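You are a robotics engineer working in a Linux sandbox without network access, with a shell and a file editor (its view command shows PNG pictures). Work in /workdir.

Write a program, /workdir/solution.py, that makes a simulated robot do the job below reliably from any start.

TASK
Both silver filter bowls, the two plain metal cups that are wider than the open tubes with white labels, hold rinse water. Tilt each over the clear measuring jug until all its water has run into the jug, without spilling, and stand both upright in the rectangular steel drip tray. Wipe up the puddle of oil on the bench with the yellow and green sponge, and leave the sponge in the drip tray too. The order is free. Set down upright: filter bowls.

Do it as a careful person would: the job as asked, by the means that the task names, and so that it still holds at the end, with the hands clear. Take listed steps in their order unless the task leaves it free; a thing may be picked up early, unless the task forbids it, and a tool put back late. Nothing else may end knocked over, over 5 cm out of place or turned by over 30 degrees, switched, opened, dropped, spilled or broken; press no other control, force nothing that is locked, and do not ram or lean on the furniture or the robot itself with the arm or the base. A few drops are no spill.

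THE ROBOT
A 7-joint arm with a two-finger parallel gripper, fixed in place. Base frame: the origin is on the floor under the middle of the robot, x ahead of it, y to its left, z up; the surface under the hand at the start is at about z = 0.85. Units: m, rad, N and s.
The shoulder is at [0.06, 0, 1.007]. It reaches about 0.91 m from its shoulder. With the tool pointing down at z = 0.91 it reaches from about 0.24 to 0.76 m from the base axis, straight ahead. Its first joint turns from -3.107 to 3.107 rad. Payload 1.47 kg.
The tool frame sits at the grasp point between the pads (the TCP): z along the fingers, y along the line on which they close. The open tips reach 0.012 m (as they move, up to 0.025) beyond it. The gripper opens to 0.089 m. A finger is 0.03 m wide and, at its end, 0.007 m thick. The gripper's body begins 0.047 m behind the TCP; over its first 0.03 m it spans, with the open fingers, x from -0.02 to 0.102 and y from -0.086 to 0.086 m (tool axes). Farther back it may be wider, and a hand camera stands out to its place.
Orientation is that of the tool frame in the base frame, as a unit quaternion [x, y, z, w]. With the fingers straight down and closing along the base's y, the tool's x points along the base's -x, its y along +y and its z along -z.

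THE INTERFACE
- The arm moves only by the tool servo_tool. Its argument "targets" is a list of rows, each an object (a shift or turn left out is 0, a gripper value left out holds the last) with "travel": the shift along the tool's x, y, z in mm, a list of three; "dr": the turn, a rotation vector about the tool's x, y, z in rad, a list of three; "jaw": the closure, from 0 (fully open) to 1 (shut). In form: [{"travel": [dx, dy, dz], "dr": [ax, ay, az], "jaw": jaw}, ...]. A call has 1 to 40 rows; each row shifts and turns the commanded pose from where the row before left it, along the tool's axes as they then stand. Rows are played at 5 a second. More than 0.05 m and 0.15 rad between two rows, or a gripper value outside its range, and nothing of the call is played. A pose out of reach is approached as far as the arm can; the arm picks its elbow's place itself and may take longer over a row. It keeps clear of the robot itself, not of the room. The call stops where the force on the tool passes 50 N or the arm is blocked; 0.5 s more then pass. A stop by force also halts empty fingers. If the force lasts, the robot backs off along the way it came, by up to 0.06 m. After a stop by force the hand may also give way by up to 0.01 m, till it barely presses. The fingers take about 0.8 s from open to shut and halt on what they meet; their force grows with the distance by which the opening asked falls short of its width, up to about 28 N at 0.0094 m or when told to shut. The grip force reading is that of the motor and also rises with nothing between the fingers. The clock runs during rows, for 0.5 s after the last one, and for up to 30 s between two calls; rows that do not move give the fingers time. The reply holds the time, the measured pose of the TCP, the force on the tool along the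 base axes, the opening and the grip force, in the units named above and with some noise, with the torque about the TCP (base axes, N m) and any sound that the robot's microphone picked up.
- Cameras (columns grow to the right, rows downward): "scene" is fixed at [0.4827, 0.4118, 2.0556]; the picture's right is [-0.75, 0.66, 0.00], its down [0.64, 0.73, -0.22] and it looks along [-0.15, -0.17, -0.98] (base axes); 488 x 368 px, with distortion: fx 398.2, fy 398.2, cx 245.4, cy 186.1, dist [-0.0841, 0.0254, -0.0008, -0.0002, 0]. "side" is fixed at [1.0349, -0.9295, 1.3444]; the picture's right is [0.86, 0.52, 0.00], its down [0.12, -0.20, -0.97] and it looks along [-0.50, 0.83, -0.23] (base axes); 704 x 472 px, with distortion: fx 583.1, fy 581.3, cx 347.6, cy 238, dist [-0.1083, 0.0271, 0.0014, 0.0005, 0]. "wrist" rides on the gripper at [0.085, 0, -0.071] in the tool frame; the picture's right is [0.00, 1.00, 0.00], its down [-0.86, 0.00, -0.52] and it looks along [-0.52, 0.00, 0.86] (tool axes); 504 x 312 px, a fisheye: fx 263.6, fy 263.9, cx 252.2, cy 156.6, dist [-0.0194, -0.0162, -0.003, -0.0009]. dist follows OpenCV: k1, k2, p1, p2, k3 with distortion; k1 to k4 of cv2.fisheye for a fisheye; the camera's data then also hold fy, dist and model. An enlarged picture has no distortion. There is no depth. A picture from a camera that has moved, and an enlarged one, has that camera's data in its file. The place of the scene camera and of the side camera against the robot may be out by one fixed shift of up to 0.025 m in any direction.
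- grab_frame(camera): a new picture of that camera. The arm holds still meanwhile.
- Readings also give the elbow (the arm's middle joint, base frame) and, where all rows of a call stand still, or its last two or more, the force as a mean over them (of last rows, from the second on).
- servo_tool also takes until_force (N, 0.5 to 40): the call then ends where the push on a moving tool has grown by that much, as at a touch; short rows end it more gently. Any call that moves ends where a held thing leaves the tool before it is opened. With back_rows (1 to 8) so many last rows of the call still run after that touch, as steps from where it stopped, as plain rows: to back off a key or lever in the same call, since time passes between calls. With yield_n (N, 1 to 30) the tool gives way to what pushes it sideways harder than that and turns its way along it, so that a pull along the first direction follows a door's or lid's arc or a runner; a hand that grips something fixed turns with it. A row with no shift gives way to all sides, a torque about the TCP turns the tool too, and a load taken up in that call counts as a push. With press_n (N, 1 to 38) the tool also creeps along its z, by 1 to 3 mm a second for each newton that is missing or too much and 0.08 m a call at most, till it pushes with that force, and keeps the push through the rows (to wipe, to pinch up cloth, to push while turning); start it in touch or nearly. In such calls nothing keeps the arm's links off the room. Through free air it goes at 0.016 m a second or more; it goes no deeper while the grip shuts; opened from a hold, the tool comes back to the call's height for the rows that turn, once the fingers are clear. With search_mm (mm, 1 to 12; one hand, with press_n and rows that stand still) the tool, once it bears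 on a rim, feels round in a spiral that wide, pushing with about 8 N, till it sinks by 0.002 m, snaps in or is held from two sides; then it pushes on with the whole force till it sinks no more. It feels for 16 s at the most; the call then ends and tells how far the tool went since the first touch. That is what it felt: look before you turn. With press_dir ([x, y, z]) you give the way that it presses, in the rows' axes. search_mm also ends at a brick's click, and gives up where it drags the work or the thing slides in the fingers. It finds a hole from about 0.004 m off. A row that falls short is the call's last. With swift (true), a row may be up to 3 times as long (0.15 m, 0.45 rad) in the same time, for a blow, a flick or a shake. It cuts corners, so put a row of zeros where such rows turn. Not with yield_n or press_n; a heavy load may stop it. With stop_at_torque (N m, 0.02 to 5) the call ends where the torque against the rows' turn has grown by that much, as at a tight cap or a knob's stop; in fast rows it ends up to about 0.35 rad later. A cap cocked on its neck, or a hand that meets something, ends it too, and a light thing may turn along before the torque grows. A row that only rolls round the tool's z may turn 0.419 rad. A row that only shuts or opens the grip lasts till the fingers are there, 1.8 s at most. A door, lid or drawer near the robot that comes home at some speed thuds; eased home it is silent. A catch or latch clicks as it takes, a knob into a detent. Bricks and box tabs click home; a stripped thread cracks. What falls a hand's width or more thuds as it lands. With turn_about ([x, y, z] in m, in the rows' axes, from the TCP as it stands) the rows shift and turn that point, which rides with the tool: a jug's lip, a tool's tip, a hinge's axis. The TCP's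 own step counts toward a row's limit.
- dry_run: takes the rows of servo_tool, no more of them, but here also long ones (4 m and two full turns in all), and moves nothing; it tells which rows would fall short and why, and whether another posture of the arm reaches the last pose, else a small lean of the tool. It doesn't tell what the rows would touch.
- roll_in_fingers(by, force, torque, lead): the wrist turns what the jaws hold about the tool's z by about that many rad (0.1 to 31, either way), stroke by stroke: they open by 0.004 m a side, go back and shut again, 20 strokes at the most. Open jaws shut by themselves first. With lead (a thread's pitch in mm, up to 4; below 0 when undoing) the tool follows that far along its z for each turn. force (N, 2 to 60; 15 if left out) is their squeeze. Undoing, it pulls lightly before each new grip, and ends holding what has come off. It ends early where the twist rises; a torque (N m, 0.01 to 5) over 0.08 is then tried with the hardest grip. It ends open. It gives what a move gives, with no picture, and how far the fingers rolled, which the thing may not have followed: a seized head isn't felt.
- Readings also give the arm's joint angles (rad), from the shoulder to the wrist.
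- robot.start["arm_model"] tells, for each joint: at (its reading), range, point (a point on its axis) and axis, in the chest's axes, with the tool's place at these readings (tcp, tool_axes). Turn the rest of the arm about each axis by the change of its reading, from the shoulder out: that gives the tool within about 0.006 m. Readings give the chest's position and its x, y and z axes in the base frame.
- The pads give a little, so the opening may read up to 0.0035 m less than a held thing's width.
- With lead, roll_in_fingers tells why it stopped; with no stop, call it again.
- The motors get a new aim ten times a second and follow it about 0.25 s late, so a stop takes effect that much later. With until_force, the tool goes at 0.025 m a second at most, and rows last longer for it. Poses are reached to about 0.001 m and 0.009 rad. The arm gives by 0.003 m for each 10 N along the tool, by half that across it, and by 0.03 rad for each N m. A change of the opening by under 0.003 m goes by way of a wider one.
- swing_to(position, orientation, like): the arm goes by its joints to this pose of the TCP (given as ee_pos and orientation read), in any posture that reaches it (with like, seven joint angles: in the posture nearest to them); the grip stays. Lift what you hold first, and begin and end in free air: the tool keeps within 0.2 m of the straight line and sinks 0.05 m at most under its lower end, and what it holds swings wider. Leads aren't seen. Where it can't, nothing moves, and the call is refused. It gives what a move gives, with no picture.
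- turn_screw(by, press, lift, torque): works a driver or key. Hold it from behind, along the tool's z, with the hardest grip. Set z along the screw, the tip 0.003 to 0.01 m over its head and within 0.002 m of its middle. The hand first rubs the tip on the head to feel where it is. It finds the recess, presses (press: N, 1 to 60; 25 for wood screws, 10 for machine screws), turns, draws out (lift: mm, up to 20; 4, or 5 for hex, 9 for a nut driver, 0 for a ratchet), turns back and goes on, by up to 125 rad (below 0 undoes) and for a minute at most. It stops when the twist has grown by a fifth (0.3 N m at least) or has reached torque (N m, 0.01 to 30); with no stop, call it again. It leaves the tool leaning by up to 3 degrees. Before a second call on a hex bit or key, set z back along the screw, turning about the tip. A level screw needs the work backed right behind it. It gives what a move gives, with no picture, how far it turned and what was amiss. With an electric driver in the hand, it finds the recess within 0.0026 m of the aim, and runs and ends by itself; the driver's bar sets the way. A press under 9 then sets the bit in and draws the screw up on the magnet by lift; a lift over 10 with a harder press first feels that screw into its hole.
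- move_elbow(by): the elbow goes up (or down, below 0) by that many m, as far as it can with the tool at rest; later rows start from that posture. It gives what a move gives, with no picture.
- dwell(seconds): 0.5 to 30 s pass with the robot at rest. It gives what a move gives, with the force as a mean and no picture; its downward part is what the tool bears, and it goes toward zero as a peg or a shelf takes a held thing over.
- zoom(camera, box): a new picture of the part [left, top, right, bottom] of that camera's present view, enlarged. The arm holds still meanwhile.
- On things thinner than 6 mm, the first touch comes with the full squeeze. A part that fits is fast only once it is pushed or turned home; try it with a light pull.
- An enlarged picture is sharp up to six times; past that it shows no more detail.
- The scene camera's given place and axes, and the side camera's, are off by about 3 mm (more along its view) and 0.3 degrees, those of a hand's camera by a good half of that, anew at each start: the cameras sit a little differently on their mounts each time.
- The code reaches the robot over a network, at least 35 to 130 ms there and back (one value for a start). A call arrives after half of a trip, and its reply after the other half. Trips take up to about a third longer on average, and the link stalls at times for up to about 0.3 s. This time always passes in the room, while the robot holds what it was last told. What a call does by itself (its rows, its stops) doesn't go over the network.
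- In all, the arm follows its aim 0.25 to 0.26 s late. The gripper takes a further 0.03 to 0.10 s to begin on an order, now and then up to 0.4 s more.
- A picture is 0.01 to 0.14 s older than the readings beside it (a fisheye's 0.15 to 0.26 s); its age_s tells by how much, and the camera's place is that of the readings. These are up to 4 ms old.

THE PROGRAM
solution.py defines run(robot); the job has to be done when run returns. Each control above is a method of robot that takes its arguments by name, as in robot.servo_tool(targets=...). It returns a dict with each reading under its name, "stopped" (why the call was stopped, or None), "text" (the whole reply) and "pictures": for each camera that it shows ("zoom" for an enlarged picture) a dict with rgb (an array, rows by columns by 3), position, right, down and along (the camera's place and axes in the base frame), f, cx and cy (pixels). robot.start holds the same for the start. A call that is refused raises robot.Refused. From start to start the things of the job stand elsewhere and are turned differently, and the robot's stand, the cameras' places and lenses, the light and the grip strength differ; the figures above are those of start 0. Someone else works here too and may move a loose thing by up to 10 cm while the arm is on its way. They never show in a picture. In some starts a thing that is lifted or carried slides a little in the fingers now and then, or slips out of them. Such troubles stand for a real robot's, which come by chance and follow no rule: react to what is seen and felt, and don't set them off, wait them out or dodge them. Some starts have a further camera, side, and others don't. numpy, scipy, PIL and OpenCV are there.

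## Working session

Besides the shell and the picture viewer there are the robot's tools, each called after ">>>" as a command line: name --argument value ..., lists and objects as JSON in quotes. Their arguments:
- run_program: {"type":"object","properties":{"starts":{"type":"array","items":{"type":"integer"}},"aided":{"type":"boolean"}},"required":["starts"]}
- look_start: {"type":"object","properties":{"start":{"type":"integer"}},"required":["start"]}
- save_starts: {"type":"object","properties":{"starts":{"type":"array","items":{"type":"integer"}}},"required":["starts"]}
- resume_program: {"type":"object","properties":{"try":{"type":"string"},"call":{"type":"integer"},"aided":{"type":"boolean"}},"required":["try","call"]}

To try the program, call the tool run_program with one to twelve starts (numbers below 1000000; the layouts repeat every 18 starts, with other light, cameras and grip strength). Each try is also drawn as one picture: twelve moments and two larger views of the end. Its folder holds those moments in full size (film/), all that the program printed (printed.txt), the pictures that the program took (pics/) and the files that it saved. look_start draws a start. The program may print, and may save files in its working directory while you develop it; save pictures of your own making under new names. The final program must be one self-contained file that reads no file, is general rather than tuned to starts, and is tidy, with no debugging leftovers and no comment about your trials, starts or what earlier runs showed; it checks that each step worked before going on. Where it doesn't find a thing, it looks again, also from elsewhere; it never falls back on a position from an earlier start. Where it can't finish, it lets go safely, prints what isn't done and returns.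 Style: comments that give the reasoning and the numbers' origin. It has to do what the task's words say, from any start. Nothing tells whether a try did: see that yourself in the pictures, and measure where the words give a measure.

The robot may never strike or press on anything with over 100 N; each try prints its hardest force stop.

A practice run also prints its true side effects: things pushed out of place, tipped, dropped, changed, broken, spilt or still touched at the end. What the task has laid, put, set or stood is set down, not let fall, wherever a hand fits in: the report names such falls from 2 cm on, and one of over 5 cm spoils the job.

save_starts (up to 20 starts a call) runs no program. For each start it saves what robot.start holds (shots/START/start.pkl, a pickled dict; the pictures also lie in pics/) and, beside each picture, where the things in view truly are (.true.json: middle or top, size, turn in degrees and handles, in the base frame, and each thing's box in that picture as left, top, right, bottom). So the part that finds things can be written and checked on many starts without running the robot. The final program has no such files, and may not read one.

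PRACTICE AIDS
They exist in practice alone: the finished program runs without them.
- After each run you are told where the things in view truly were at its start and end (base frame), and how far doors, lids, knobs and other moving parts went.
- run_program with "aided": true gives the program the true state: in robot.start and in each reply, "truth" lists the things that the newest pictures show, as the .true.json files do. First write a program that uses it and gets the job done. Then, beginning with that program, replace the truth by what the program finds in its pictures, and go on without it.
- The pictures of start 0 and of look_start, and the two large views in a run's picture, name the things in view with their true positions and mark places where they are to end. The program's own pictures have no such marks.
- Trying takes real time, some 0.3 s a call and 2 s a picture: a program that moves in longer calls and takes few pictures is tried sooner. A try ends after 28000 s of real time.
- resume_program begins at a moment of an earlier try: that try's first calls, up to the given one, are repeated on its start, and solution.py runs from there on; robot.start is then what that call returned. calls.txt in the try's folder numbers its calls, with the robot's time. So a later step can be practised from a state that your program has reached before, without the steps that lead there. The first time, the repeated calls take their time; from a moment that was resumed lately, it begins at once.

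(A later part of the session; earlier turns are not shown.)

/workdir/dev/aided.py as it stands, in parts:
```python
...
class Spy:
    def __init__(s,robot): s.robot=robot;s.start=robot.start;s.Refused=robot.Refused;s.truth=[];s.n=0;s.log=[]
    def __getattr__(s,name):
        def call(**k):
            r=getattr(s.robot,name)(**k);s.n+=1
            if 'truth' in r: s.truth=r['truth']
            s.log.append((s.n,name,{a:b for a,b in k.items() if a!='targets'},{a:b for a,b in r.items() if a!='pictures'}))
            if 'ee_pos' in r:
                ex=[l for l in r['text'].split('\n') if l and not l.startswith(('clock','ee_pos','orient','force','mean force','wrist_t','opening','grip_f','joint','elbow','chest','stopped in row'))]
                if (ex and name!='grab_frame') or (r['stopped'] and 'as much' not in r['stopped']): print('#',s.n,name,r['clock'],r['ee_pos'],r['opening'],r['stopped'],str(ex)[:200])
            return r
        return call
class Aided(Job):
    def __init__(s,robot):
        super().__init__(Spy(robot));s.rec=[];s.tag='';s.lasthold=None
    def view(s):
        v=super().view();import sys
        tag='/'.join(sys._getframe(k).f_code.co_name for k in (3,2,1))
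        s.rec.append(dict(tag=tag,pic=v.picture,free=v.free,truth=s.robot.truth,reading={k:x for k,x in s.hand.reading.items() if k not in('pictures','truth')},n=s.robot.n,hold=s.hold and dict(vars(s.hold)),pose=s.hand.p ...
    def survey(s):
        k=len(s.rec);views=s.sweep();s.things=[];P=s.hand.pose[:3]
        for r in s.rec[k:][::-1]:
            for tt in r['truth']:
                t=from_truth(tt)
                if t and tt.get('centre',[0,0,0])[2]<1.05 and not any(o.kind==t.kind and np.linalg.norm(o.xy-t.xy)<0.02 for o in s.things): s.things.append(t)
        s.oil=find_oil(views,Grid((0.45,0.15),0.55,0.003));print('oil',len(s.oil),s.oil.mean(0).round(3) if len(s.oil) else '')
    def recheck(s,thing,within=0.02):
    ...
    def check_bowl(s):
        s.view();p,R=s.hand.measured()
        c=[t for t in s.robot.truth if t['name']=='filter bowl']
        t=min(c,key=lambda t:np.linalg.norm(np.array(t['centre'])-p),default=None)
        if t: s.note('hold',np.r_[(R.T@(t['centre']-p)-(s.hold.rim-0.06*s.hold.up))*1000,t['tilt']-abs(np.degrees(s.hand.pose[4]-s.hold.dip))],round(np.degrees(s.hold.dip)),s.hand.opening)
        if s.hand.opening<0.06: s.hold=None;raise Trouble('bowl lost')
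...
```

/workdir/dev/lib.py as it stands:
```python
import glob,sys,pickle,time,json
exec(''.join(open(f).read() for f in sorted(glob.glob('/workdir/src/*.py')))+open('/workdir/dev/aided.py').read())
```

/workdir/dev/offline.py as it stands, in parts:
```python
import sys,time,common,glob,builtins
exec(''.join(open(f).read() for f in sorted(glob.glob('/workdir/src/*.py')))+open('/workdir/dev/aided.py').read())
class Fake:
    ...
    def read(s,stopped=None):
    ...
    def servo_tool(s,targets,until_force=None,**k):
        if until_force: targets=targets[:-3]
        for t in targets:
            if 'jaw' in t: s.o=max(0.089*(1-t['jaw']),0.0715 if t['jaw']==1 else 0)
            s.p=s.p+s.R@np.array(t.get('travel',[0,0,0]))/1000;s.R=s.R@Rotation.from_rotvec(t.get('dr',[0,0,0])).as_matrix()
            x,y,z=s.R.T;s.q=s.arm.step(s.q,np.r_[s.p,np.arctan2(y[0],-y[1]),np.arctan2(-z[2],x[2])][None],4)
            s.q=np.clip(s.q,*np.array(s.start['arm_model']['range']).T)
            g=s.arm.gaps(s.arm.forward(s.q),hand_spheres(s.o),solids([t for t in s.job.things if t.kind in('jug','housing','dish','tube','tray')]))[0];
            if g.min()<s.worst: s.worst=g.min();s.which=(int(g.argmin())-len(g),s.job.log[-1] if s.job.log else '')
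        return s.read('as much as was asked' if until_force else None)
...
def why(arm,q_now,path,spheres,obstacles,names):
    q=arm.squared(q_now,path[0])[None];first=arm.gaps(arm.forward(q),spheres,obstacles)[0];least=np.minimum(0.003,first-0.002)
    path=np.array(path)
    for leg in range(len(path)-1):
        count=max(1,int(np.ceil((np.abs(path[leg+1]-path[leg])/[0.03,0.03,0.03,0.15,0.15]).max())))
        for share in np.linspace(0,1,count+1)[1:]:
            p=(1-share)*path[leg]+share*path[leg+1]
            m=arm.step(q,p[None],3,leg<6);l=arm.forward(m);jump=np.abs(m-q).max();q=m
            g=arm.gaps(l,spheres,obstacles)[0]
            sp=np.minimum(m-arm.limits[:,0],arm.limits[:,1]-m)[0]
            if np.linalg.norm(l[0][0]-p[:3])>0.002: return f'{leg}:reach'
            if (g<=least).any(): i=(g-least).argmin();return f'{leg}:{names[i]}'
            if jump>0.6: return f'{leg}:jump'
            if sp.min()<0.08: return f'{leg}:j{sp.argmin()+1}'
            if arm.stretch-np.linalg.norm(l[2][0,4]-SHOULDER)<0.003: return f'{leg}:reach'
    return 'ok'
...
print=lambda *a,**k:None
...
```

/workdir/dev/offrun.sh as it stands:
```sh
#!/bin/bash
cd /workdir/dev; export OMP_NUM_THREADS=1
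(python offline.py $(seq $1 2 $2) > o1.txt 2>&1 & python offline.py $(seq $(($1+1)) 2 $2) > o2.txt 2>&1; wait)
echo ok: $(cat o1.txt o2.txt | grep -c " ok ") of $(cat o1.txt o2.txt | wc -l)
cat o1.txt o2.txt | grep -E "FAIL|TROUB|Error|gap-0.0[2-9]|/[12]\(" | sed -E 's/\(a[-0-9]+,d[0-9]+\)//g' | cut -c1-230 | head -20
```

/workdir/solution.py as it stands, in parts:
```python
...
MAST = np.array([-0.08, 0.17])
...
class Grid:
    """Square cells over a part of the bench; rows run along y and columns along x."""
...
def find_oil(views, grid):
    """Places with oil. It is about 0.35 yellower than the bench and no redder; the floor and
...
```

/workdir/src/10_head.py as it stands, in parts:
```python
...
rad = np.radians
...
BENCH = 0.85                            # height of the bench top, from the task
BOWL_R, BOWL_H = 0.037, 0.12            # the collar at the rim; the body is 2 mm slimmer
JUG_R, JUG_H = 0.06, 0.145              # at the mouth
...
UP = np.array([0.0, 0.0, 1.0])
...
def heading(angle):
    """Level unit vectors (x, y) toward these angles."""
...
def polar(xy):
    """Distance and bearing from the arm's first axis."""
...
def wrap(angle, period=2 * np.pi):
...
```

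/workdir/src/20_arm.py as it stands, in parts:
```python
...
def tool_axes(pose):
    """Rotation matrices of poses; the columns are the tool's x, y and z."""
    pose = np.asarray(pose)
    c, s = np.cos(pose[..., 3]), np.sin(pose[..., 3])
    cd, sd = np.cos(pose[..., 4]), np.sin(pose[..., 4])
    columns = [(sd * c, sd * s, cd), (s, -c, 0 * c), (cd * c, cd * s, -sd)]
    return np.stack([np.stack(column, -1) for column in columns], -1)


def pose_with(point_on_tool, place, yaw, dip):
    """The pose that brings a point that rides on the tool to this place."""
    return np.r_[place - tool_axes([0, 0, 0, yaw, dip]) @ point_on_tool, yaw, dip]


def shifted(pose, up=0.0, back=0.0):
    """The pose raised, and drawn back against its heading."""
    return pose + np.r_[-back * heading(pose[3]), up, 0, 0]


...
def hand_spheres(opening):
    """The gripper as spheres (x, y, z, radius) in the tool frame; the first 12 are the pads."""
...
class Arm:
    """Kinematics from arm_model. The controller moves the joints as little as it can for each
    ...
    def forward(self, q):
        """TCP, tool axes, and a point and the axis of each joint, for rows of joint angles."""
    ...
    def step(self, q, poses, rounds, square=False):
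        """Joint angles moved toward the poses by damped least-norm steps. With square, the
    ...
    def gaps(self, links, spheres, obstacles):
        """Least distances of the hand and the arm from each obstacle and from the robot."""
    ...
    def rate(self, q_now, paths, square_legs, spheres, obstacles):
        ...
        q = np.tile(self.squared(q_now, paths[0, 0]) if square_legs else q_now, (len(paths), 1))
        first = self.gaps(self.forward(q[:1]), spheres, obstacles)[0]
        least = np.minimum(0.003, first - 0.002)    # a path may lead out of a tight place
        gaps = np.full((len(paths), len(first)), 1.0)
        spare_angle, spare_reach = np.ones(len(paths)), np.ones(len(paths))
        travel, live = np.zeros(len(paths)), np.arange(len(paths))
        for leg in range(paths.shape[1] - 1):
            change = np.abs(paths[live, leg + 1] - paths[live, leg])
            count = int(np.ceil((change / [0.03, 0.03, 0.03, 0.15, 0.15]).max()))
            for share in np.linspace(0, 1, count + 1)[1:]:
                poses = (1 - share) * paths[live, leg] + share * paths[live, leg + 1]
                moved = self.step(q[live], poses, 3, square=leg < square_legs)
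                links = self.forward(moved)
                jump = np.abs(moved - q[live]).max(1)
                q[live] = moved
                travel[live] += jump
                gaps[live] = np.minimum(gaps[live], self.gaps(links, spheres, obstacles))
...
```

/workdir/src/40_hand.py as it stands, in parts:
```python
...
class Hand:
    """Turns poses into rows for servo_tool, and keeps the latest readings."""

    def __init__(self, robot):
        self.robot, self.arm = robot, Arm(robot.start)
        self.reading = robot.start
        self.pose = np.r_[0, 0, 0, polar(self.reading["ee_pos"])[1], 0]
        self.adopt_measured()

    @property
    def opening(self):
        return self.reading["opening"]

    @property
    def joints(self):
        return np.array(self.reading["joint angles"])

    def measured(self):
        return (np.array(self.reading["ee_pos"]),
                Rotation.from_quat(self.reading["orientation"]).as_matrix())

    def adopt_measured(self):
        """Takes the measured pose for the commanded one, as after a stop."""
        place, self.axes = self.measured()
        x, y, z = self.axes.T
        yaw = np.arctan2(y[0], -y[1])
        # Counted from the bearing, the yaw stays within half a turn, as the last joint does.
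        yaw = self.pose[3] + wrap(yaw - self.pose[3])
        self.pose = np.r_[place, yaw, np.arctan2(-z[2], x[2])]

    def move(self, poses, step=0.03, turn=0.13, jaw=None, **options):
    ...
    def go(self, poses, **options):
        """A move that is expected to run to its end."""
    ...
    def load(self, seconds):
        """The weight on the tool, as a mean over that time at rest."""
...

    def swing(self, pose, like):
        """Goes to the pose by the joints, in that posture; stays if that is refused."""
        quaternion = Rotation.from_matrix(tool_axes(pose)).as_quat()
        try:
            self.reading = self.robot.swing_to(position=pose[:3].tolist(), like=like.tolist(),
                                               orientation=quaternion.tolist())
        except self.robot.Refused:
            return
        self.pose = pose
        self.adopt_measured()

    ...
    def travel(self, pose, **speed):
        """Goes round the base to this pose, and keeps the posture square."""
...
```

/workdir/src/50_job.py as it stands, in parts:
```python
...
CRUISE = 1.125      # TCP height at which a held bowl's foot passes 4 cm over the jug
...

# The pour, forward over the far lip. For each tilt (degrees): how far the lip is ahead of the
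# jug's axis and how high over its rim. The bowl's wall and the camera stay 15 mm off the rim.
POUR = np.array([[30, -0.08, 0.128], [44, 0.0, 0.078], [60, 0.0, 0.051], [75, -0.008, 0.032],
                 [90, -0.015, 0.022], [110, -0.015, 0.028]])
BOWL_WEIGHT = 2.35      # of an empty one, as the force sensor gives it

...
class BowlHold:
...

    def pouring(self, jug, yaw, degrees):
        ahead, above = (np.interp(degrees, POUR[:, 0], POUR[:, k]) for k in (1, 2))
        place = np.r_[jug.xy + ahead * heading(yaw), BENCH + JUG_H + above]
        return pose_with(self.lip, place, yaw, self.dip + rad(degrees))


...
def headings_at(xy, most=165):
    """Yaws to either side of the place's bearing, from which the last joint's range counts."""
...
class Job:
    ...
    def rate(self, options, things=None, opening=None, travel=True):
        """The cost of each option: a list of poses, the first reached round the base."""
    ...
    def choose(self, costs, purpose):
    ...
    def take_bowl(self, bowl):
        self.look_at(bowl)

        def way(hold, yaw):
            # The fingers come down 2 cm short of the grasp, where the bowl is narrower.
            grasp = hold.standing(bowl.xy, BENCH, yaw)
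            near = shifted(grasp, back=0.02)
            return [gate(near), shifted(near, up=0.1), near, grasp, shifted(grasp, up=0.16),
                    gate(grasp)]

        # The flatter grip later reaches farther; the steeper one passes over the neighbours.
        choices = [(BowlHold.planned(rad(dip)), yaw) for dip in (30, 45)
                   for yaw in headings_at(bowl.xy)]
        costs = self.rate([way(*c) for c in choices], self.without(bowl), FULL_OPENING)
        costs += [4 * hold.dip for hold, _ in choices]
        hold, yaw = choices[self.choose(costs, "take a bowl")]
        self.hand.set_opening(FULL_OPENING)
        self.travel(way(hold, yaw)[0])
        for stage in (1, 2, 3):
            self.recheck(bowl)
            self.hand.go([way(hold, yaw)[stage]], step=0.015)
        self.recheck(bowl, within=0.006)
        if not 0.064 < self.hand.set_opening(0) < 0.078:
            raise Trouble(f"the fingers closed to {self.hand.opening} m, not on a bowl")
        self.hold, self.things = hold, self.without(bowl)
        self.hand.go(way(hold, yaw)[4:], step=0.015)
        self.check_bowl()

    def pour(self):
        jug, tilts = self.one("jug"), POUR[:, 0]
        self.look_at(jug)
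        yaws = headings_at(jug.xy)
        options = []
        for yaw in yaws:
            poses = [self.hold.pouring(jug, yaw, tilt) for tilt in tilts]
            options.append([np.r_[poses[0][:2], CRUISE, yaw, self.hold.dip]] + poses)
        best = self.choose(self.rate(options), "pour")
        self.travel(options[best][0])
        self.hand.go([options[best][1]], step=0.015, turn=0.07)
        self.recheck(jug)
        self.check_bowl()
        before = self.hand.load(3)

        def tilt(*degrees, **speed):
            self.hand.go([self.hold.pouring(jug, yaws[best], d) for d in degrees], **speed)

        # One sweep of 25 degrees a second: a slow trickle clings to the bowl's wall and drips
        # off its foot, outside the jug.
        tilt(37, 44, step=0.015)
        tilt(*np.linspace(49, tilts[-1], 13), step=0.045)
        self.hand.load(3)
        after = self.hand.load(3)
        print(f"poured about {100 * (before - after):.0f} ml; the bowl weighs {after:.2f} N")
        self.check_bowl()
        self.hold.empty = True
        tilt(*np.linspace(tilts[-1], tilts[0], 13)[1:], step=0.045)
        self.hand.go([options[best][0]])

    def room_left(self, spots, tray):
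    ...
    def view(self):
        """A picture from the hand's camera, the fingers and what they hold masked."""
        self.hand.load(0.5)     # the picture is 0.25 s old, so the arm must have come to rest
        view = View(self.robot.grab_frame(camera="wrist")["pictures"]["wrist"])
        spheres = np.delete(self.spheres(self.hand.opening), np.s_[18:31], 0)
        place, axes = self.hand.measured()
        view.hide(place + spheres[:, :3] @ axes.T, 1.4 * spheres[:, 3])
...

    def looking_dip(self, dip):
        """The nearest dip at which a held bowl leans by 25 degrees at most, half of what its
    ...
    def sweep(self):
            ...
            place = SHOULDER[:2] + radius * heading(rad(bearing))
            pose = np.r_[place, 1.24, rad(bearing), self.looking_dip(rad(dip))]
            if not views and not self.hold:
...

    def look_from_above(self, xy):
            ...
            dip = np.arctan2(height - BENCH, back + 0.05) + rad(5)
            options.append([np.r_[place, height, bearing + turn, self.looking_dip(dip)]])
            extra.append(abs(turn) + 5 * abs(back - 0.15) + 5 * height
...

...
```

```bash
cd /workdir; cp -r src src_fwd; python - <<'E'
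import re
def sub(f,*pairs):
    s=open(f).read()
    for a,b in pairs:
        assert s.count(a)==1,(f,a,s.count(a))
        s=s.replace(a,b)
    open(f,'w').write(s)
sub('src/20_arm.py',
('''    columns = [(sd * c, sd * s, cd), (s, -c, 0 * c), (cd * c, cd * s, -sd)]
    return np.stack([np.stack(column, -1) for column in columns], -1)
''','''    ahead, right = np.stack([c, s, 0 * c], -1), np.stack([s, -c, 0 * c], -1)
    up, right = cr * UP + sr * right, cr * right - sr * UP
    return np.stack([sd * ahead + cd * up, right, cd * ahead - sd * up], -1)
'''),
('''    cd, sd = np.cos(pose[..., 4]), np.sin(pose[..., 4])
''','''    cd, sd, cr, sr = (f(pose[..., k, None]) for k in (4, 5) for f in (np.cos, np.sin))
'''),
('def pose_with(point_on_tool, place, yaw, dip):','def pose_with(point_on_tool, place, yaw, dip, roll=0.0):'),
('tool_axes([0, 0, 0, yaw, dip]) @ point_on_tool, yaw, dip]','tool_axes([0, 0, 0, yaw, dip, roll]) @ point_on_tool, yaw, dip, roll]'),
('up, 0, 0]','up, 0, 0, 0]'),
('(change / [0.03, 0.03, 0.03, 0.15, 0.15])','(change / np.repeat([0.03, 0.15], 3))'))
sub('src/40_hand.py',
('polar(self.reading["ee_pos"])[1], 0]','polar(self.reading["ee_pos"])[1], 0, 0]'),
('''        yaw = np.arctan2(y[0], -y[1])
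        # Counted from the bearing, the yaw stays within half a turn, as the last joint does.
        yaw = self.pose[3] + wrap(yaw - self.pose[3])
        self.pose = np.r_[place, yaw, np.arctan2(-z[2], x[2])]
''','''        yaw, dip = self.pose[3:5]
        if abs(y[2]) < 0.5:     # rolled farther, the two can't be told apart
            # Counted from the bearing, the yaw stays within half a turn, as the last joint does.
            yaw += wrap(np.arctan2(y[0], -y[1]) - yaw)
            dip = np.arctan2(-z[2], x[2])
        self.pose = np.r_[place, yaw, dip, np.arctan2(-y[2], y[:2] @ heading(yaw - np.pi / 2))]
'''))
sub('src/50_job.py',
('''# The pour, forward over the far lip. For each tilt (degrees): how far the lip is ahead of the
# jug's axis and how high over its rim. The bowl's wall and the camera stay 15 mm off the rim.
POUR = np.array([[30, -0.08, 0.128], [44, 0.0, 0.078], [60, 0.0, 0.051], [75, -0.008, 0.032],
                 [90, -0.015, 0.022], [110, -0.015, 0.028]])
''','''# The bowl is tilted sideways, so that it lies on a finger: tilted forward, it would be held by
# the pads' friction alone, and swivel. For each tilt (degrees): how far the lip is beyond the
# jug's axis and how high over its rim. The bowl and the lower knuckle stay 12 mm off the rim.
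POUR = np.array([[0, -0.05, 0.16], [30, -0.03, 0.125], [44, 0.0, 0.083], [60, 0.0, 0.064],
                 [75, -0.008, 0.062], [90, -0.012, 0.062], [110, -0.012, 0.062]])
'''),
('''    @property
    def lip(self):
        return self.rim + BOWL_R * np.array([np.sin(self.dip), 0, np.cos(self.dip)])

''',''),
('''    def pouring(self, jug, yaw, degrees):
        ahead, above = (np.interp(degrees, POUR[:, 0], POUR[:, k]) for k in (1, 2))
        place = np.r_[jug.xy + ahead * heading(yaw), BENCH + JUG_H + above]
        return pose_with(self.lip, place, yaw, self.dip + rad(degrees))
''','''    def pouring(self, jug, yaw, side, degrees):
        """The pose at this tilt toward the hand's right (side 1) or left (-1)."""
        beyond, above = (np.interp(degrees, POUR[:, 0], POUR[:, k]) for k in (1, 2))
        place = np.r_[jug.xy + beyond * heading(yaw - side * np.pi / 2), BENCH + JUG_H + above]
        lip = self.rim + [0, side * BOWL_R, 0]
        return pose_with(lip, place, yaw, self.dip, side * rad(degrees))
'''),
('''        yaws = headings_at(jug.xy)
        options = []
        for yaw in yaws:
            poses = [self.hold.pouring(jug, yaw, tilt) for tilt in tilts]
            options.append([np.r_[poses[0][:2], CRUISE, yaw, self.hold.dip]] + poses)
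        best = self.choose(self.rate(options), "pour")
        self.travel(options[best][0])
        self.hand.go([options[best][1]], step=0.015, turn=0.07)
''','''        choices = list(product(headings_at(jug.xy), (1, -1)))
        options = [[self.hold.pouring(jug, *c, tilt) for tilt in tilts] for c in choices]
        best = self.choose(self.rate(options), "pour")
        self.travel(options[best][0])
'''),
('self.hold.pouring(jug, yaws[best], d)','self.hold.pouring(jug, *choices[best], d)'),
('tilt(37, 44, step=0.015)','tilt(30, 37, 44, step=0.015, turn=0.07)'),
('''        tilt(*np.linspace(tilts[-1], tilts[0], 13)[1:], step=0.045)
        self.hand.go([options[best][0]])
''','''        tilt(*np.linspace(tilts[-1], 0, 17)[1:], step=0.045)
'''),
('self.looking_dip(rad(dip))]','self.looking_dip(rad(dip)), 0]'),
('self.looking_dip(dip)]])','self.looking_dip(dip), 0]])'),
('''        self.hand.load(0.5)     # the picture is 0.25 s old, so the arm must have come to rest
''','''        self.hand.settle()
'''))
sub('src/40_hand.py',
('''    def swing(self, pose, like):''','''    def settle(self):
        """Waits till the hand is at rest: its camera's pictures are 0.25 s old."""
        for _ in range(8):
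            before = self.measured()[0]
            self.load(0.5)
            if np.linalg.norm(self.measured()[0] - before) < 0.0012:
                return

    def swing(self, pose, like):'''))
sub('dev/offline.py',
('''            x,y,z=s.R.T;s.q=s.arm.step(s.q,np.r_[s.p,np.arctan2(y[0],-y[1]),np.arctan2(-z[2],x[2])][None],4)''',
'''            e=Rotation.from_matrix(s.R@tool_axes(np.zeros(6)).T).as_euler('ZXY');s.q=s.arm.step(s.q,np.r_[s.p,e[0],e[2],e[1]][None],4)'''),
('[0.03,0.03,0.03,0.15,0.15]','[0.03,0.03,0.03,0.15,0.15,0.15]'),
('import sys,time','import warnings;warnings.simplefilter("ignore")\nimport sys,time'))
E
cd dev; export OMP_NUM_THREADS=1; time python offline.py 0 1 2 3 | cut -c1-330
```

```text
0  ok takes:0.2/99(a40,d70) wipew:2.8/6(a-91,d70) layd:0.1/615(a21,d70) takeb:0.3/28(a-91,d30) pourp:1.8/13(a-42,d30) standb:3.6/198(a46,d30) takeb:0.3/17(a76,d30) pourp:1.8/13(a-42,d30) standb:1.9/160(a-31,d30) gap-0.032 (-4, 'standb:1.9/160(a-31,d30)') sw63/2.23 6s
1  ok takes:1.6/104(a-30,d70) wipew:0.4/112(a-40,d70) layd:0.1/295(a5,d70) takeb:0.4/19(a61,d30) pourp:2.0/12(a-27,d30) standb:2.3/122(a0,d30) takeb:0.3/34(a76,d30) pourp:2.0/12(a-27,d30) standb:2.7/53(a46,d30) gap-0.061 (-4, 'pourp:2.0/12(a-27,d30)') sw49/2.36 6s
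2  ok takeb:1.8/6(a-136,d30) pourp:1.8/13(a27,d30) standb:1.9/566(a46,d30) takes:2.0/141(a71,d70) wipew:0.3/104(a35,d70) layd:2.9/102(a-57,d70) takeb:0.3/32(a-76,d30) pourp:1.8/13(a27,d30) standb:2.0/48(a46,d30) gap-0.004 (-4, 'pourp:1.8/13(a27,d30)') sw54/2.47 6s
3  ok takeb:0.3/28(a-106,d30) pourp:1.8/10(a27,d30) standb:1.9/505(a46,d30) takeb:0.3/39(a76,d30) pourp:1.8/10(a27,d30) standb:2.0/163(a61,d30) takes:1.3/162(a49,d70) wipew:0.4/117(a36,d70) layd:1.7/86(a-67,d70) gap-0.018 (-4, 'takeb:0.3/39(a76,d30)') sw46/1.85 6s
real	0m25.161s
user	0m24.485s
sys	0m0.638s
```

```bash
cd /workdir/dev; export OMP_NUM_THREADS=1; sed -i "s/s.job.log\[-1\] if s.job.log else '')/s.job.log[-1] if s.job.log else '',sys._getframe(3).f_code.co_name+'<'+sys._getframe(4).f_code.co_name+'<'+sys._getframe(5).f_code.co_name,s.q[0].round(1).tolist() if VERB else '')/" offline.py; python offline.py -v 0 1 3 | grep -o "gap.*"; cd ..; git status 2>/dev/null | head -1; grep -n "MAST" src/*.py
```

```text
src/10_head.py:39:MAST = np.array([-0.08, 0.17])
src/20_arm.py:149:        gaps.append((np.linalg.norm(centres[..., :2] - MAST, axis=-1) - radii).min(1) - 0.03)
src/20_arm.py:150:        head = np.r_[MAST, 1.6]Traceback (most recent call last):
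  File "/workdir/dev/offline.py", line 104, in <module>
    trial(n%18,T,oil,tag)
    ~~~~~^^^^^^^^^^^^^^^^
  File "/workdir/dev/offline.py", line 88, in trial
    j.sweep()
    ~~~~~~~^^
  File "<string>", line 963, in sweep
  File "<string>", line 500, in move
  File "/workdir/dev/offline.py", line 19, in servo_tool
    if g.min()<s.worst: s.worst=g.min();s.which=(int(g.argmin())-len(g),s.job.log[-1] if s.job.log else '',sys._getframe(3).f_code.co_name+'<'+sys._getframe(4).f_code.co_name+'<'+sys._getframe(5).f_code.co_name,s.q[0].round(1).tolist() if VERB else '')
                                                                                                                                                                                   ~~~~~~~~~~~~~^^^
ValueError: call stack is not deep enough
```

```bash
cd /workdir/dev; export OMP_NUM_THREADS=1; sed -i "s/sys._getframe(3).f_code.co_name+'<'+sys._getframe(4).f_code.co_name+'<'+sys._getframe(5).f_code.co_name/'<'.join(f.name for f in traceback.extract_stack()[::-1][3:7])/; s/^import sys,time/import traceback,sys,time/" offline.py; python offline.py -v 0 1 3 | grep -o "gap.*"
```

```text
gap-0.032 (-4, 'standb:1.9/160(a-31,d30)', 'travel<travel<stand_bowl<do_next', [-0.5, -0.8, 0.4, 2.6, -0.7, 0.5, 1.2]) sw63/2.23 6s
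gap-0.061 (-4, 'pourp:2.0/12(a-27,d30)', 'tilt<pour<do_next<trial', [-0.7, -0.7, 1.0, 2.5, -1.0, 0.7, 0.8]) sw49/2.36 6s
gap-0.018 (-4, 'takeb:0.3/39(a76,d30)', 'travel<travel<look_from_above<look_at', [-0.5, -0.7, 0.4, 2.3, 0.4, 0.9, -0.3]) sw46/1.85 6s
```

```bash
cd /workdir; cat > dev/t4.py <<'E'
from lib import *
import common
for d in sorted(glob.glob(sys.argv[1])):
    L=pickle.load(open(d+'/log.pkl','rb'))
    arm=Arm(common.load(0))
    q=np.array([r['joint angles'] for n,name,k,r in L if 'joint angles' in r]);ns=[n for n,name,k,r in L if 'joint angles' in r]
    g=arm.gaps(arm.forward(q),hand_spheres(0.07),[])
    i=g[:,1].argmin()
    print(d[-7:],g.min(0).round(3),ns[i],q[i].round(2),arm.forward(q[i:i+1])[2][0,3].round(3),'J3max',np.abs(q[:,2]).max())
E
python dev/t4.py '/workdir/runs/01[45]_start*'; cat dev/mast.py
```

```text
start45 [0.211 0.047 0.057 0.32  0.107] 4 [-1.07 -0.37  0.74  1.45  0.27  1.96  2.88] [0.057 0.079 1.294] J3max 1.016
start48 [0.037 0.007 0.017 0.047 0.034] 163 [-0.77 -0.53  0.42  2.22  0.63  0.83 -0.68] [-0.002  0.09   1.284] J3max 0.513
start45 [0.028 0.005 0.016 0.191 0.1  ] 75 [-0.13 -0.68  0.5   2.33 -0.21  0.83  0.79] [-0.083  0.043  1.265] J3max 0.829
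start46 [0.111 0.028 0.016 0.201 0.104] 85 [-0.09 -0.65  0.35  2.37 -0.18  0.72  0.57] [-0.076  0.03   1.27 ] J3max 0.511
start47 [ 0.039 -0.065  0.016  0.073  0.036] 162 [-0.56 -0.92  0.35  2.43  0.97  1.29 -1.2 ] [-0.103  0.124  1.223] J3max 0.712
start49 [0.035 0.024 0.017 0.179 0.102] 258 [-0.24 -0.58  0.32  2.27  0.56  0.84 -0.64] [-0.053  0.044  1.279] J3max 0.768
start50 [0.035 0.011 0.025 0.131 0.086] 199 [-0.21 -0.71  0.32  2.35  0.87  1.04 -1.1 ] [-0.087  0.048  1.261] J3max 0.518
start51 [ 0.028 -0.026  0.024  0.133  0.072] 71 [-0.46 -0.72  0.42  2.28  0.48  0.96 -0.36] [-0.071  0.088  1.259] J3max 0.646
start52 [ 0.106 -0.005  0.016  0.164  0.099] 268 [-0.22 -0.68  0.49  2.33 -0.21  0.83  0.78] [-0.08   0.056  1.264] J3max 0.737
start53 [0.097 0.006 0.019 0.117 0.073] 262 [-0.31 -0.64  0.39  2.32  0.06  0.76  0.27] [-0.063  0.06   1.271] J3max 0.695
from common import *
ims=[]
for s,c in ((0,'side'),(3,'side'),(5,'side'),(8,'side'),(10,'side'),(13,'scene'),(16,'scene'),(4,'scene')):
    p=load(s)['pictures'][c];im=p['rgb'][:,:,::-1].copy()
    for z in np.arange(0.74,1.8,0.1):
        a=np.linspace(0,6.3,30);uv=project(p,np.stack([-0.08+0.035*np.cos(a),0.17+0.035*np.sin(a),z+0*a],-1))
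        cv2.polylines(im,[uv.round().astype(np.int32)],True,(0,255,255),1)
    ims.append(cv2.resize(im,(440,310),interpolation=cv2.INTER_AREA))
cv2.imwrite('m.png',np.vstack([np.hstack(ims[:4]),np.hstack(ims[4:])]))
```

```bash
cd /workdir/dev; python mast.py; grep -n -E "^(15[89]|16[0-4]) " ../runs/015_start47/calls.txt; python lg.py 015_start47 158 164 | cut -c1-150; python - <<'E'
import cv2,numpy as np
a=cv2.imread('/workdir/dev/m.png');b=cv2.imread('/workdir/runs/015_start47/film.png')[:600]
b=cv2.resize(b,None,fx=1760/b.shape[1],fy=1760/b.shape[1]);cv2.imwrite('/workdir/dev/m.png',cv2.resize(np.vstack([a,b]),None,fx=0.8,fy=0.8,interpolation=cv2.INTER_AREA))
E
```

```text
158:158 214.7 s servo_tool
159:159 217.9 s servo_tool
160:160 219.0 s dwell
161:161 219.0 s grab_frame
162:162 222.9 s servo_tool
163:163 224.0 s swing_to
164:164 224.9 s swing_to
158 servo t=214.7 p=[0.2604, 0.1869, 0.9383] F=[-0.08, 0.1, 0.25] o=0.0723 
159 servo t=217.9 p=[0.2614, 0.1861, 1.1257] F=[-0.3, -0.8, -4.6] o=0.0723 
160 dwell t=219.0 p=[0.2615, 0.186, 1.1253] F=[0.09, -0.15, -3.91] o=0.0723 
161 grab  jug [0.5, 0.047, 0.922] y45.0 t0
162 servo t=222.9 p=[0.4089, 0.1133, 1.147] F=[0.0, 0.9, -2.7] o=0.0723 
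163 swing t=224.0 p=[0.4083, 0.1151, 1.148] F=[-0.1, 0.2, -3.4] o=0.0723 
164 swing t=224.9 p=[0.408, 0.115, 1.1487] F=[0.0, -0.2, -3.4] o=0.0723 
```

View /workdir/dev/m.png

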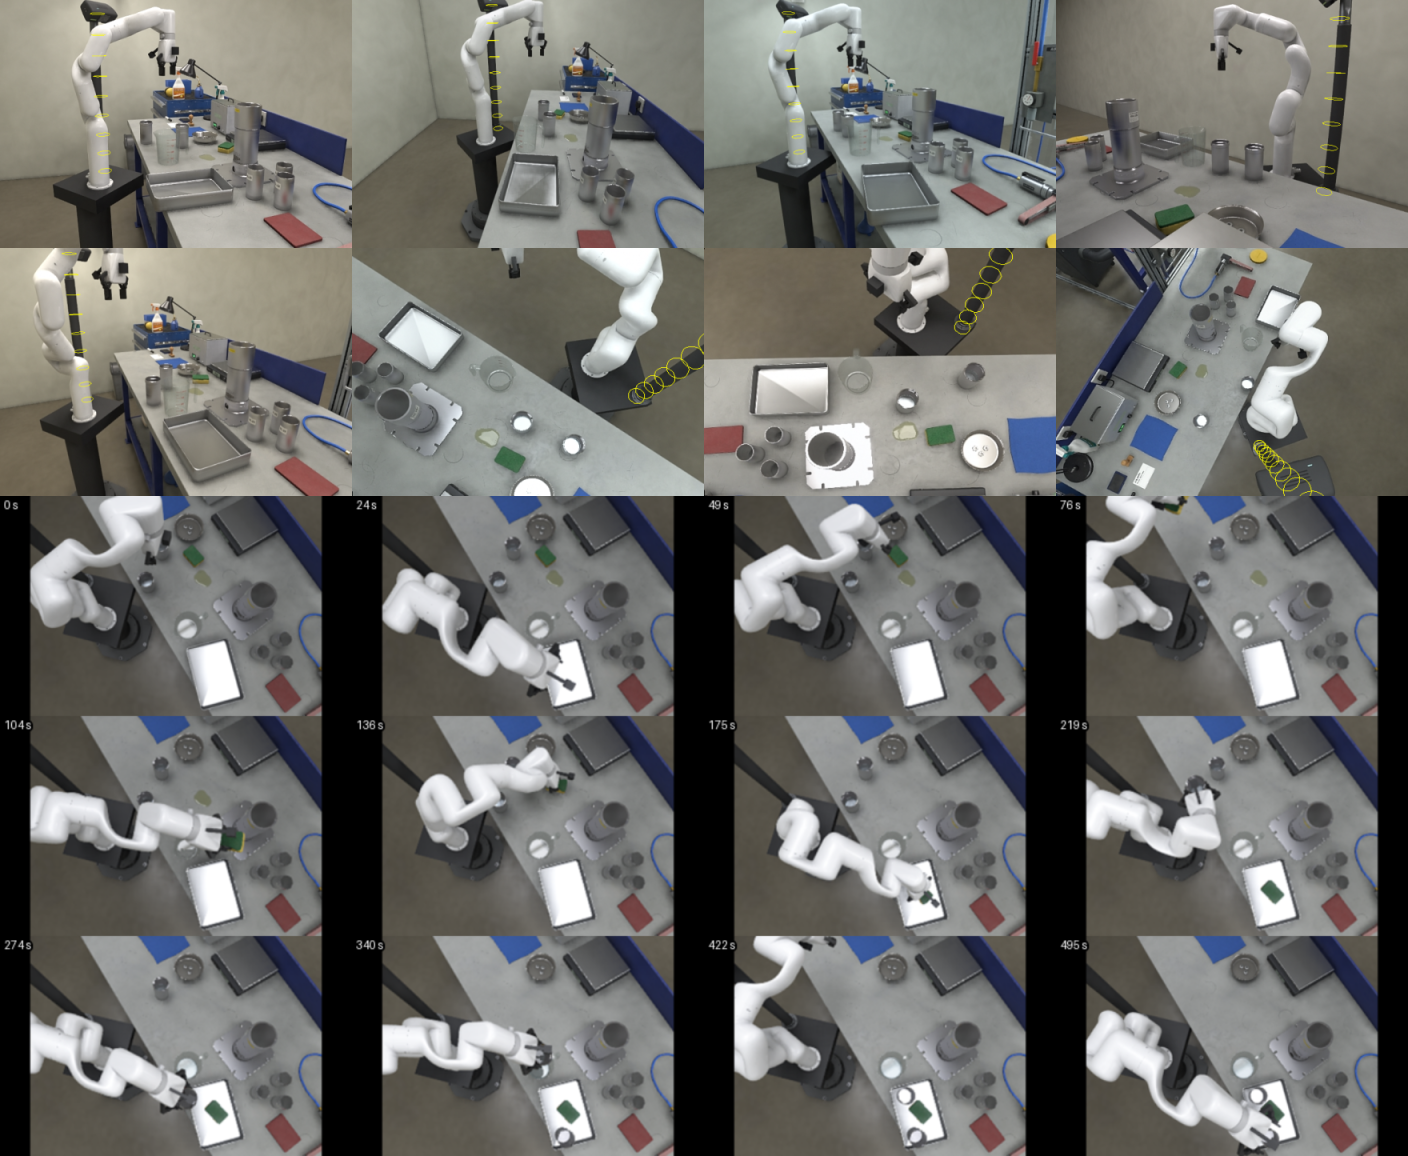

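```bash
cd /workdir; cat > dev/ed.py <<'E'
def sub(f,*pairs):
    f='/workdir/'+f
    s=open(f).read()
    for a,b in pairs:
        assert s.count(a)==1,(f,a,s.count(a))
        s=s.replace(a,b)
    open(f,'w').write(s)
E
cd dev; python - <<'E'
from ed import sub
sub('src/20_arm.py',
('''        gaps.append((np.linalg.norm(centres[..., :2] - MAST, axis=-1) - radii).min(1) - 0.03)
''','''        # The elbow strays by some 6 cm from its foretold place, so the mast seems nearer.
        gaps.append(0.4 * ((np.linalg.norm(centres[..., :2] - MAST, axis=-1) - radii).min(1) - 0.03))
'''))
sub('src/50_job.py',
('''        best = self.choose(self.rate(options), "pour")
''','''        best = self.choose(self.rate([poses + poses[-2::-1] for poses in options]), "pour")
'''),
('''        self.recheck(jug)
        self.check_bowl()
        before = self.hand.load(3)
''','''        self.check_bowl()
        before = self.hand.load(3)
'''),
('''step=0.015, turn=0.07)
''','''step=0.015, turn=0.07)
        self.recheck(jug)
'''))
sub('dev/aided.py',
('''            if 'truth' in r: s.truth=r['truth']
''','''            if 'truth' in r:
                s.truth=r['truth']
                for t in s.truth:
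                    c=np.array(t.get('centre',t.get('top')));key=t['name']
                    old=s.known.setdefault(key,[]);many={'filter bowl':2,'metal sleeve':3}.get(key,1)
                    i=min(range(len(old)),key=lambda i:np.linalg.norm(old[i]-c),default=None)
                    if i is None or (len(old)<many and np.linalg.norm(old[i]-c)>0.05): old.append(c);continue
                    tcp=np.array(s.last.get('ee_pos',[0,0,0]))
                    if np.linalg.norm(old[i]-c)>0.004 and (np.linalg.norm(c-tcp)>0.075 and old[i][2]<0.95): print('JUMP',s.n,key,old[i],c,tcp)
                    if np.linalg.norm(c-tcp)<0.075 and many==2 and c[2]>0.93:
                        if s.inhand is None: s.inhand=int(np.argmin([np.linalg.norm(o[:2]-c[:2]) for o in old]))
                        i=s.inhand
                    elif many==2 and i==s.inhand: s.inhand=None
                    old[i]=c
            if 'ee_pos' in r: s.last=r
'''),
('s.truth=[];s.n=0;','s.truth=[];s.known={};s.last={};s.inhand=None;s.n=0;'),
("t['tilt']-abs(np.degrees(s.hand.pose[4]-s.hold.dip))]","t['tilt']-np.degrees(np.arccos(np.clip((R@s.hold.up)[2],-1,1)))]"),
("s.oil=find_oil(views,Grid((0.45,0.15),0.55,0.003));","s.oil=find_oil(views,Grid((0.52,0.3),0.14,0.003)) if not s.wipes else s.oil;"))
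E
bash offrun.sh 0 17; cat o1.txt o2.txt | grep -o "pourp[^ ]*" | sort | uniq | tr '\n' ' '; cd ..; cat src/*.py dev/aided.py > solution.py
```

```text
ok: 18 of 18
pourp:1.9/11(a-55,d30) pourp:1.9/11(a18,d30) pourp:1.9/11(a18,d30)', pourp:1.9/12(a-55,d30) pourp:2.0/11(a19,d30) pourp:2.0/13(a17,d30) pourp:2.0/13(a17,d30)', pourp:2.0/13(a20,d30) pourp:2.0/13(a20,d30)', pourp:2.0/13(a21,d30) pourp:2.1/10(a18,d30) pourp:2.1/10(a18,d30)', pourp:2.1/11(a21,d30) pourp:2.1/11(a21,d30)', pourp:2.1/9(a18,d30) pourp:2.2/10(a-111,d30) pourp:2.2/11(a21,d30) pourp:2.2/13(a21,d30) pourp:2.4/12(a21,d30) pourp:2.7/12(a20,d30) pourp:3.1/9(a20,d45) 
```

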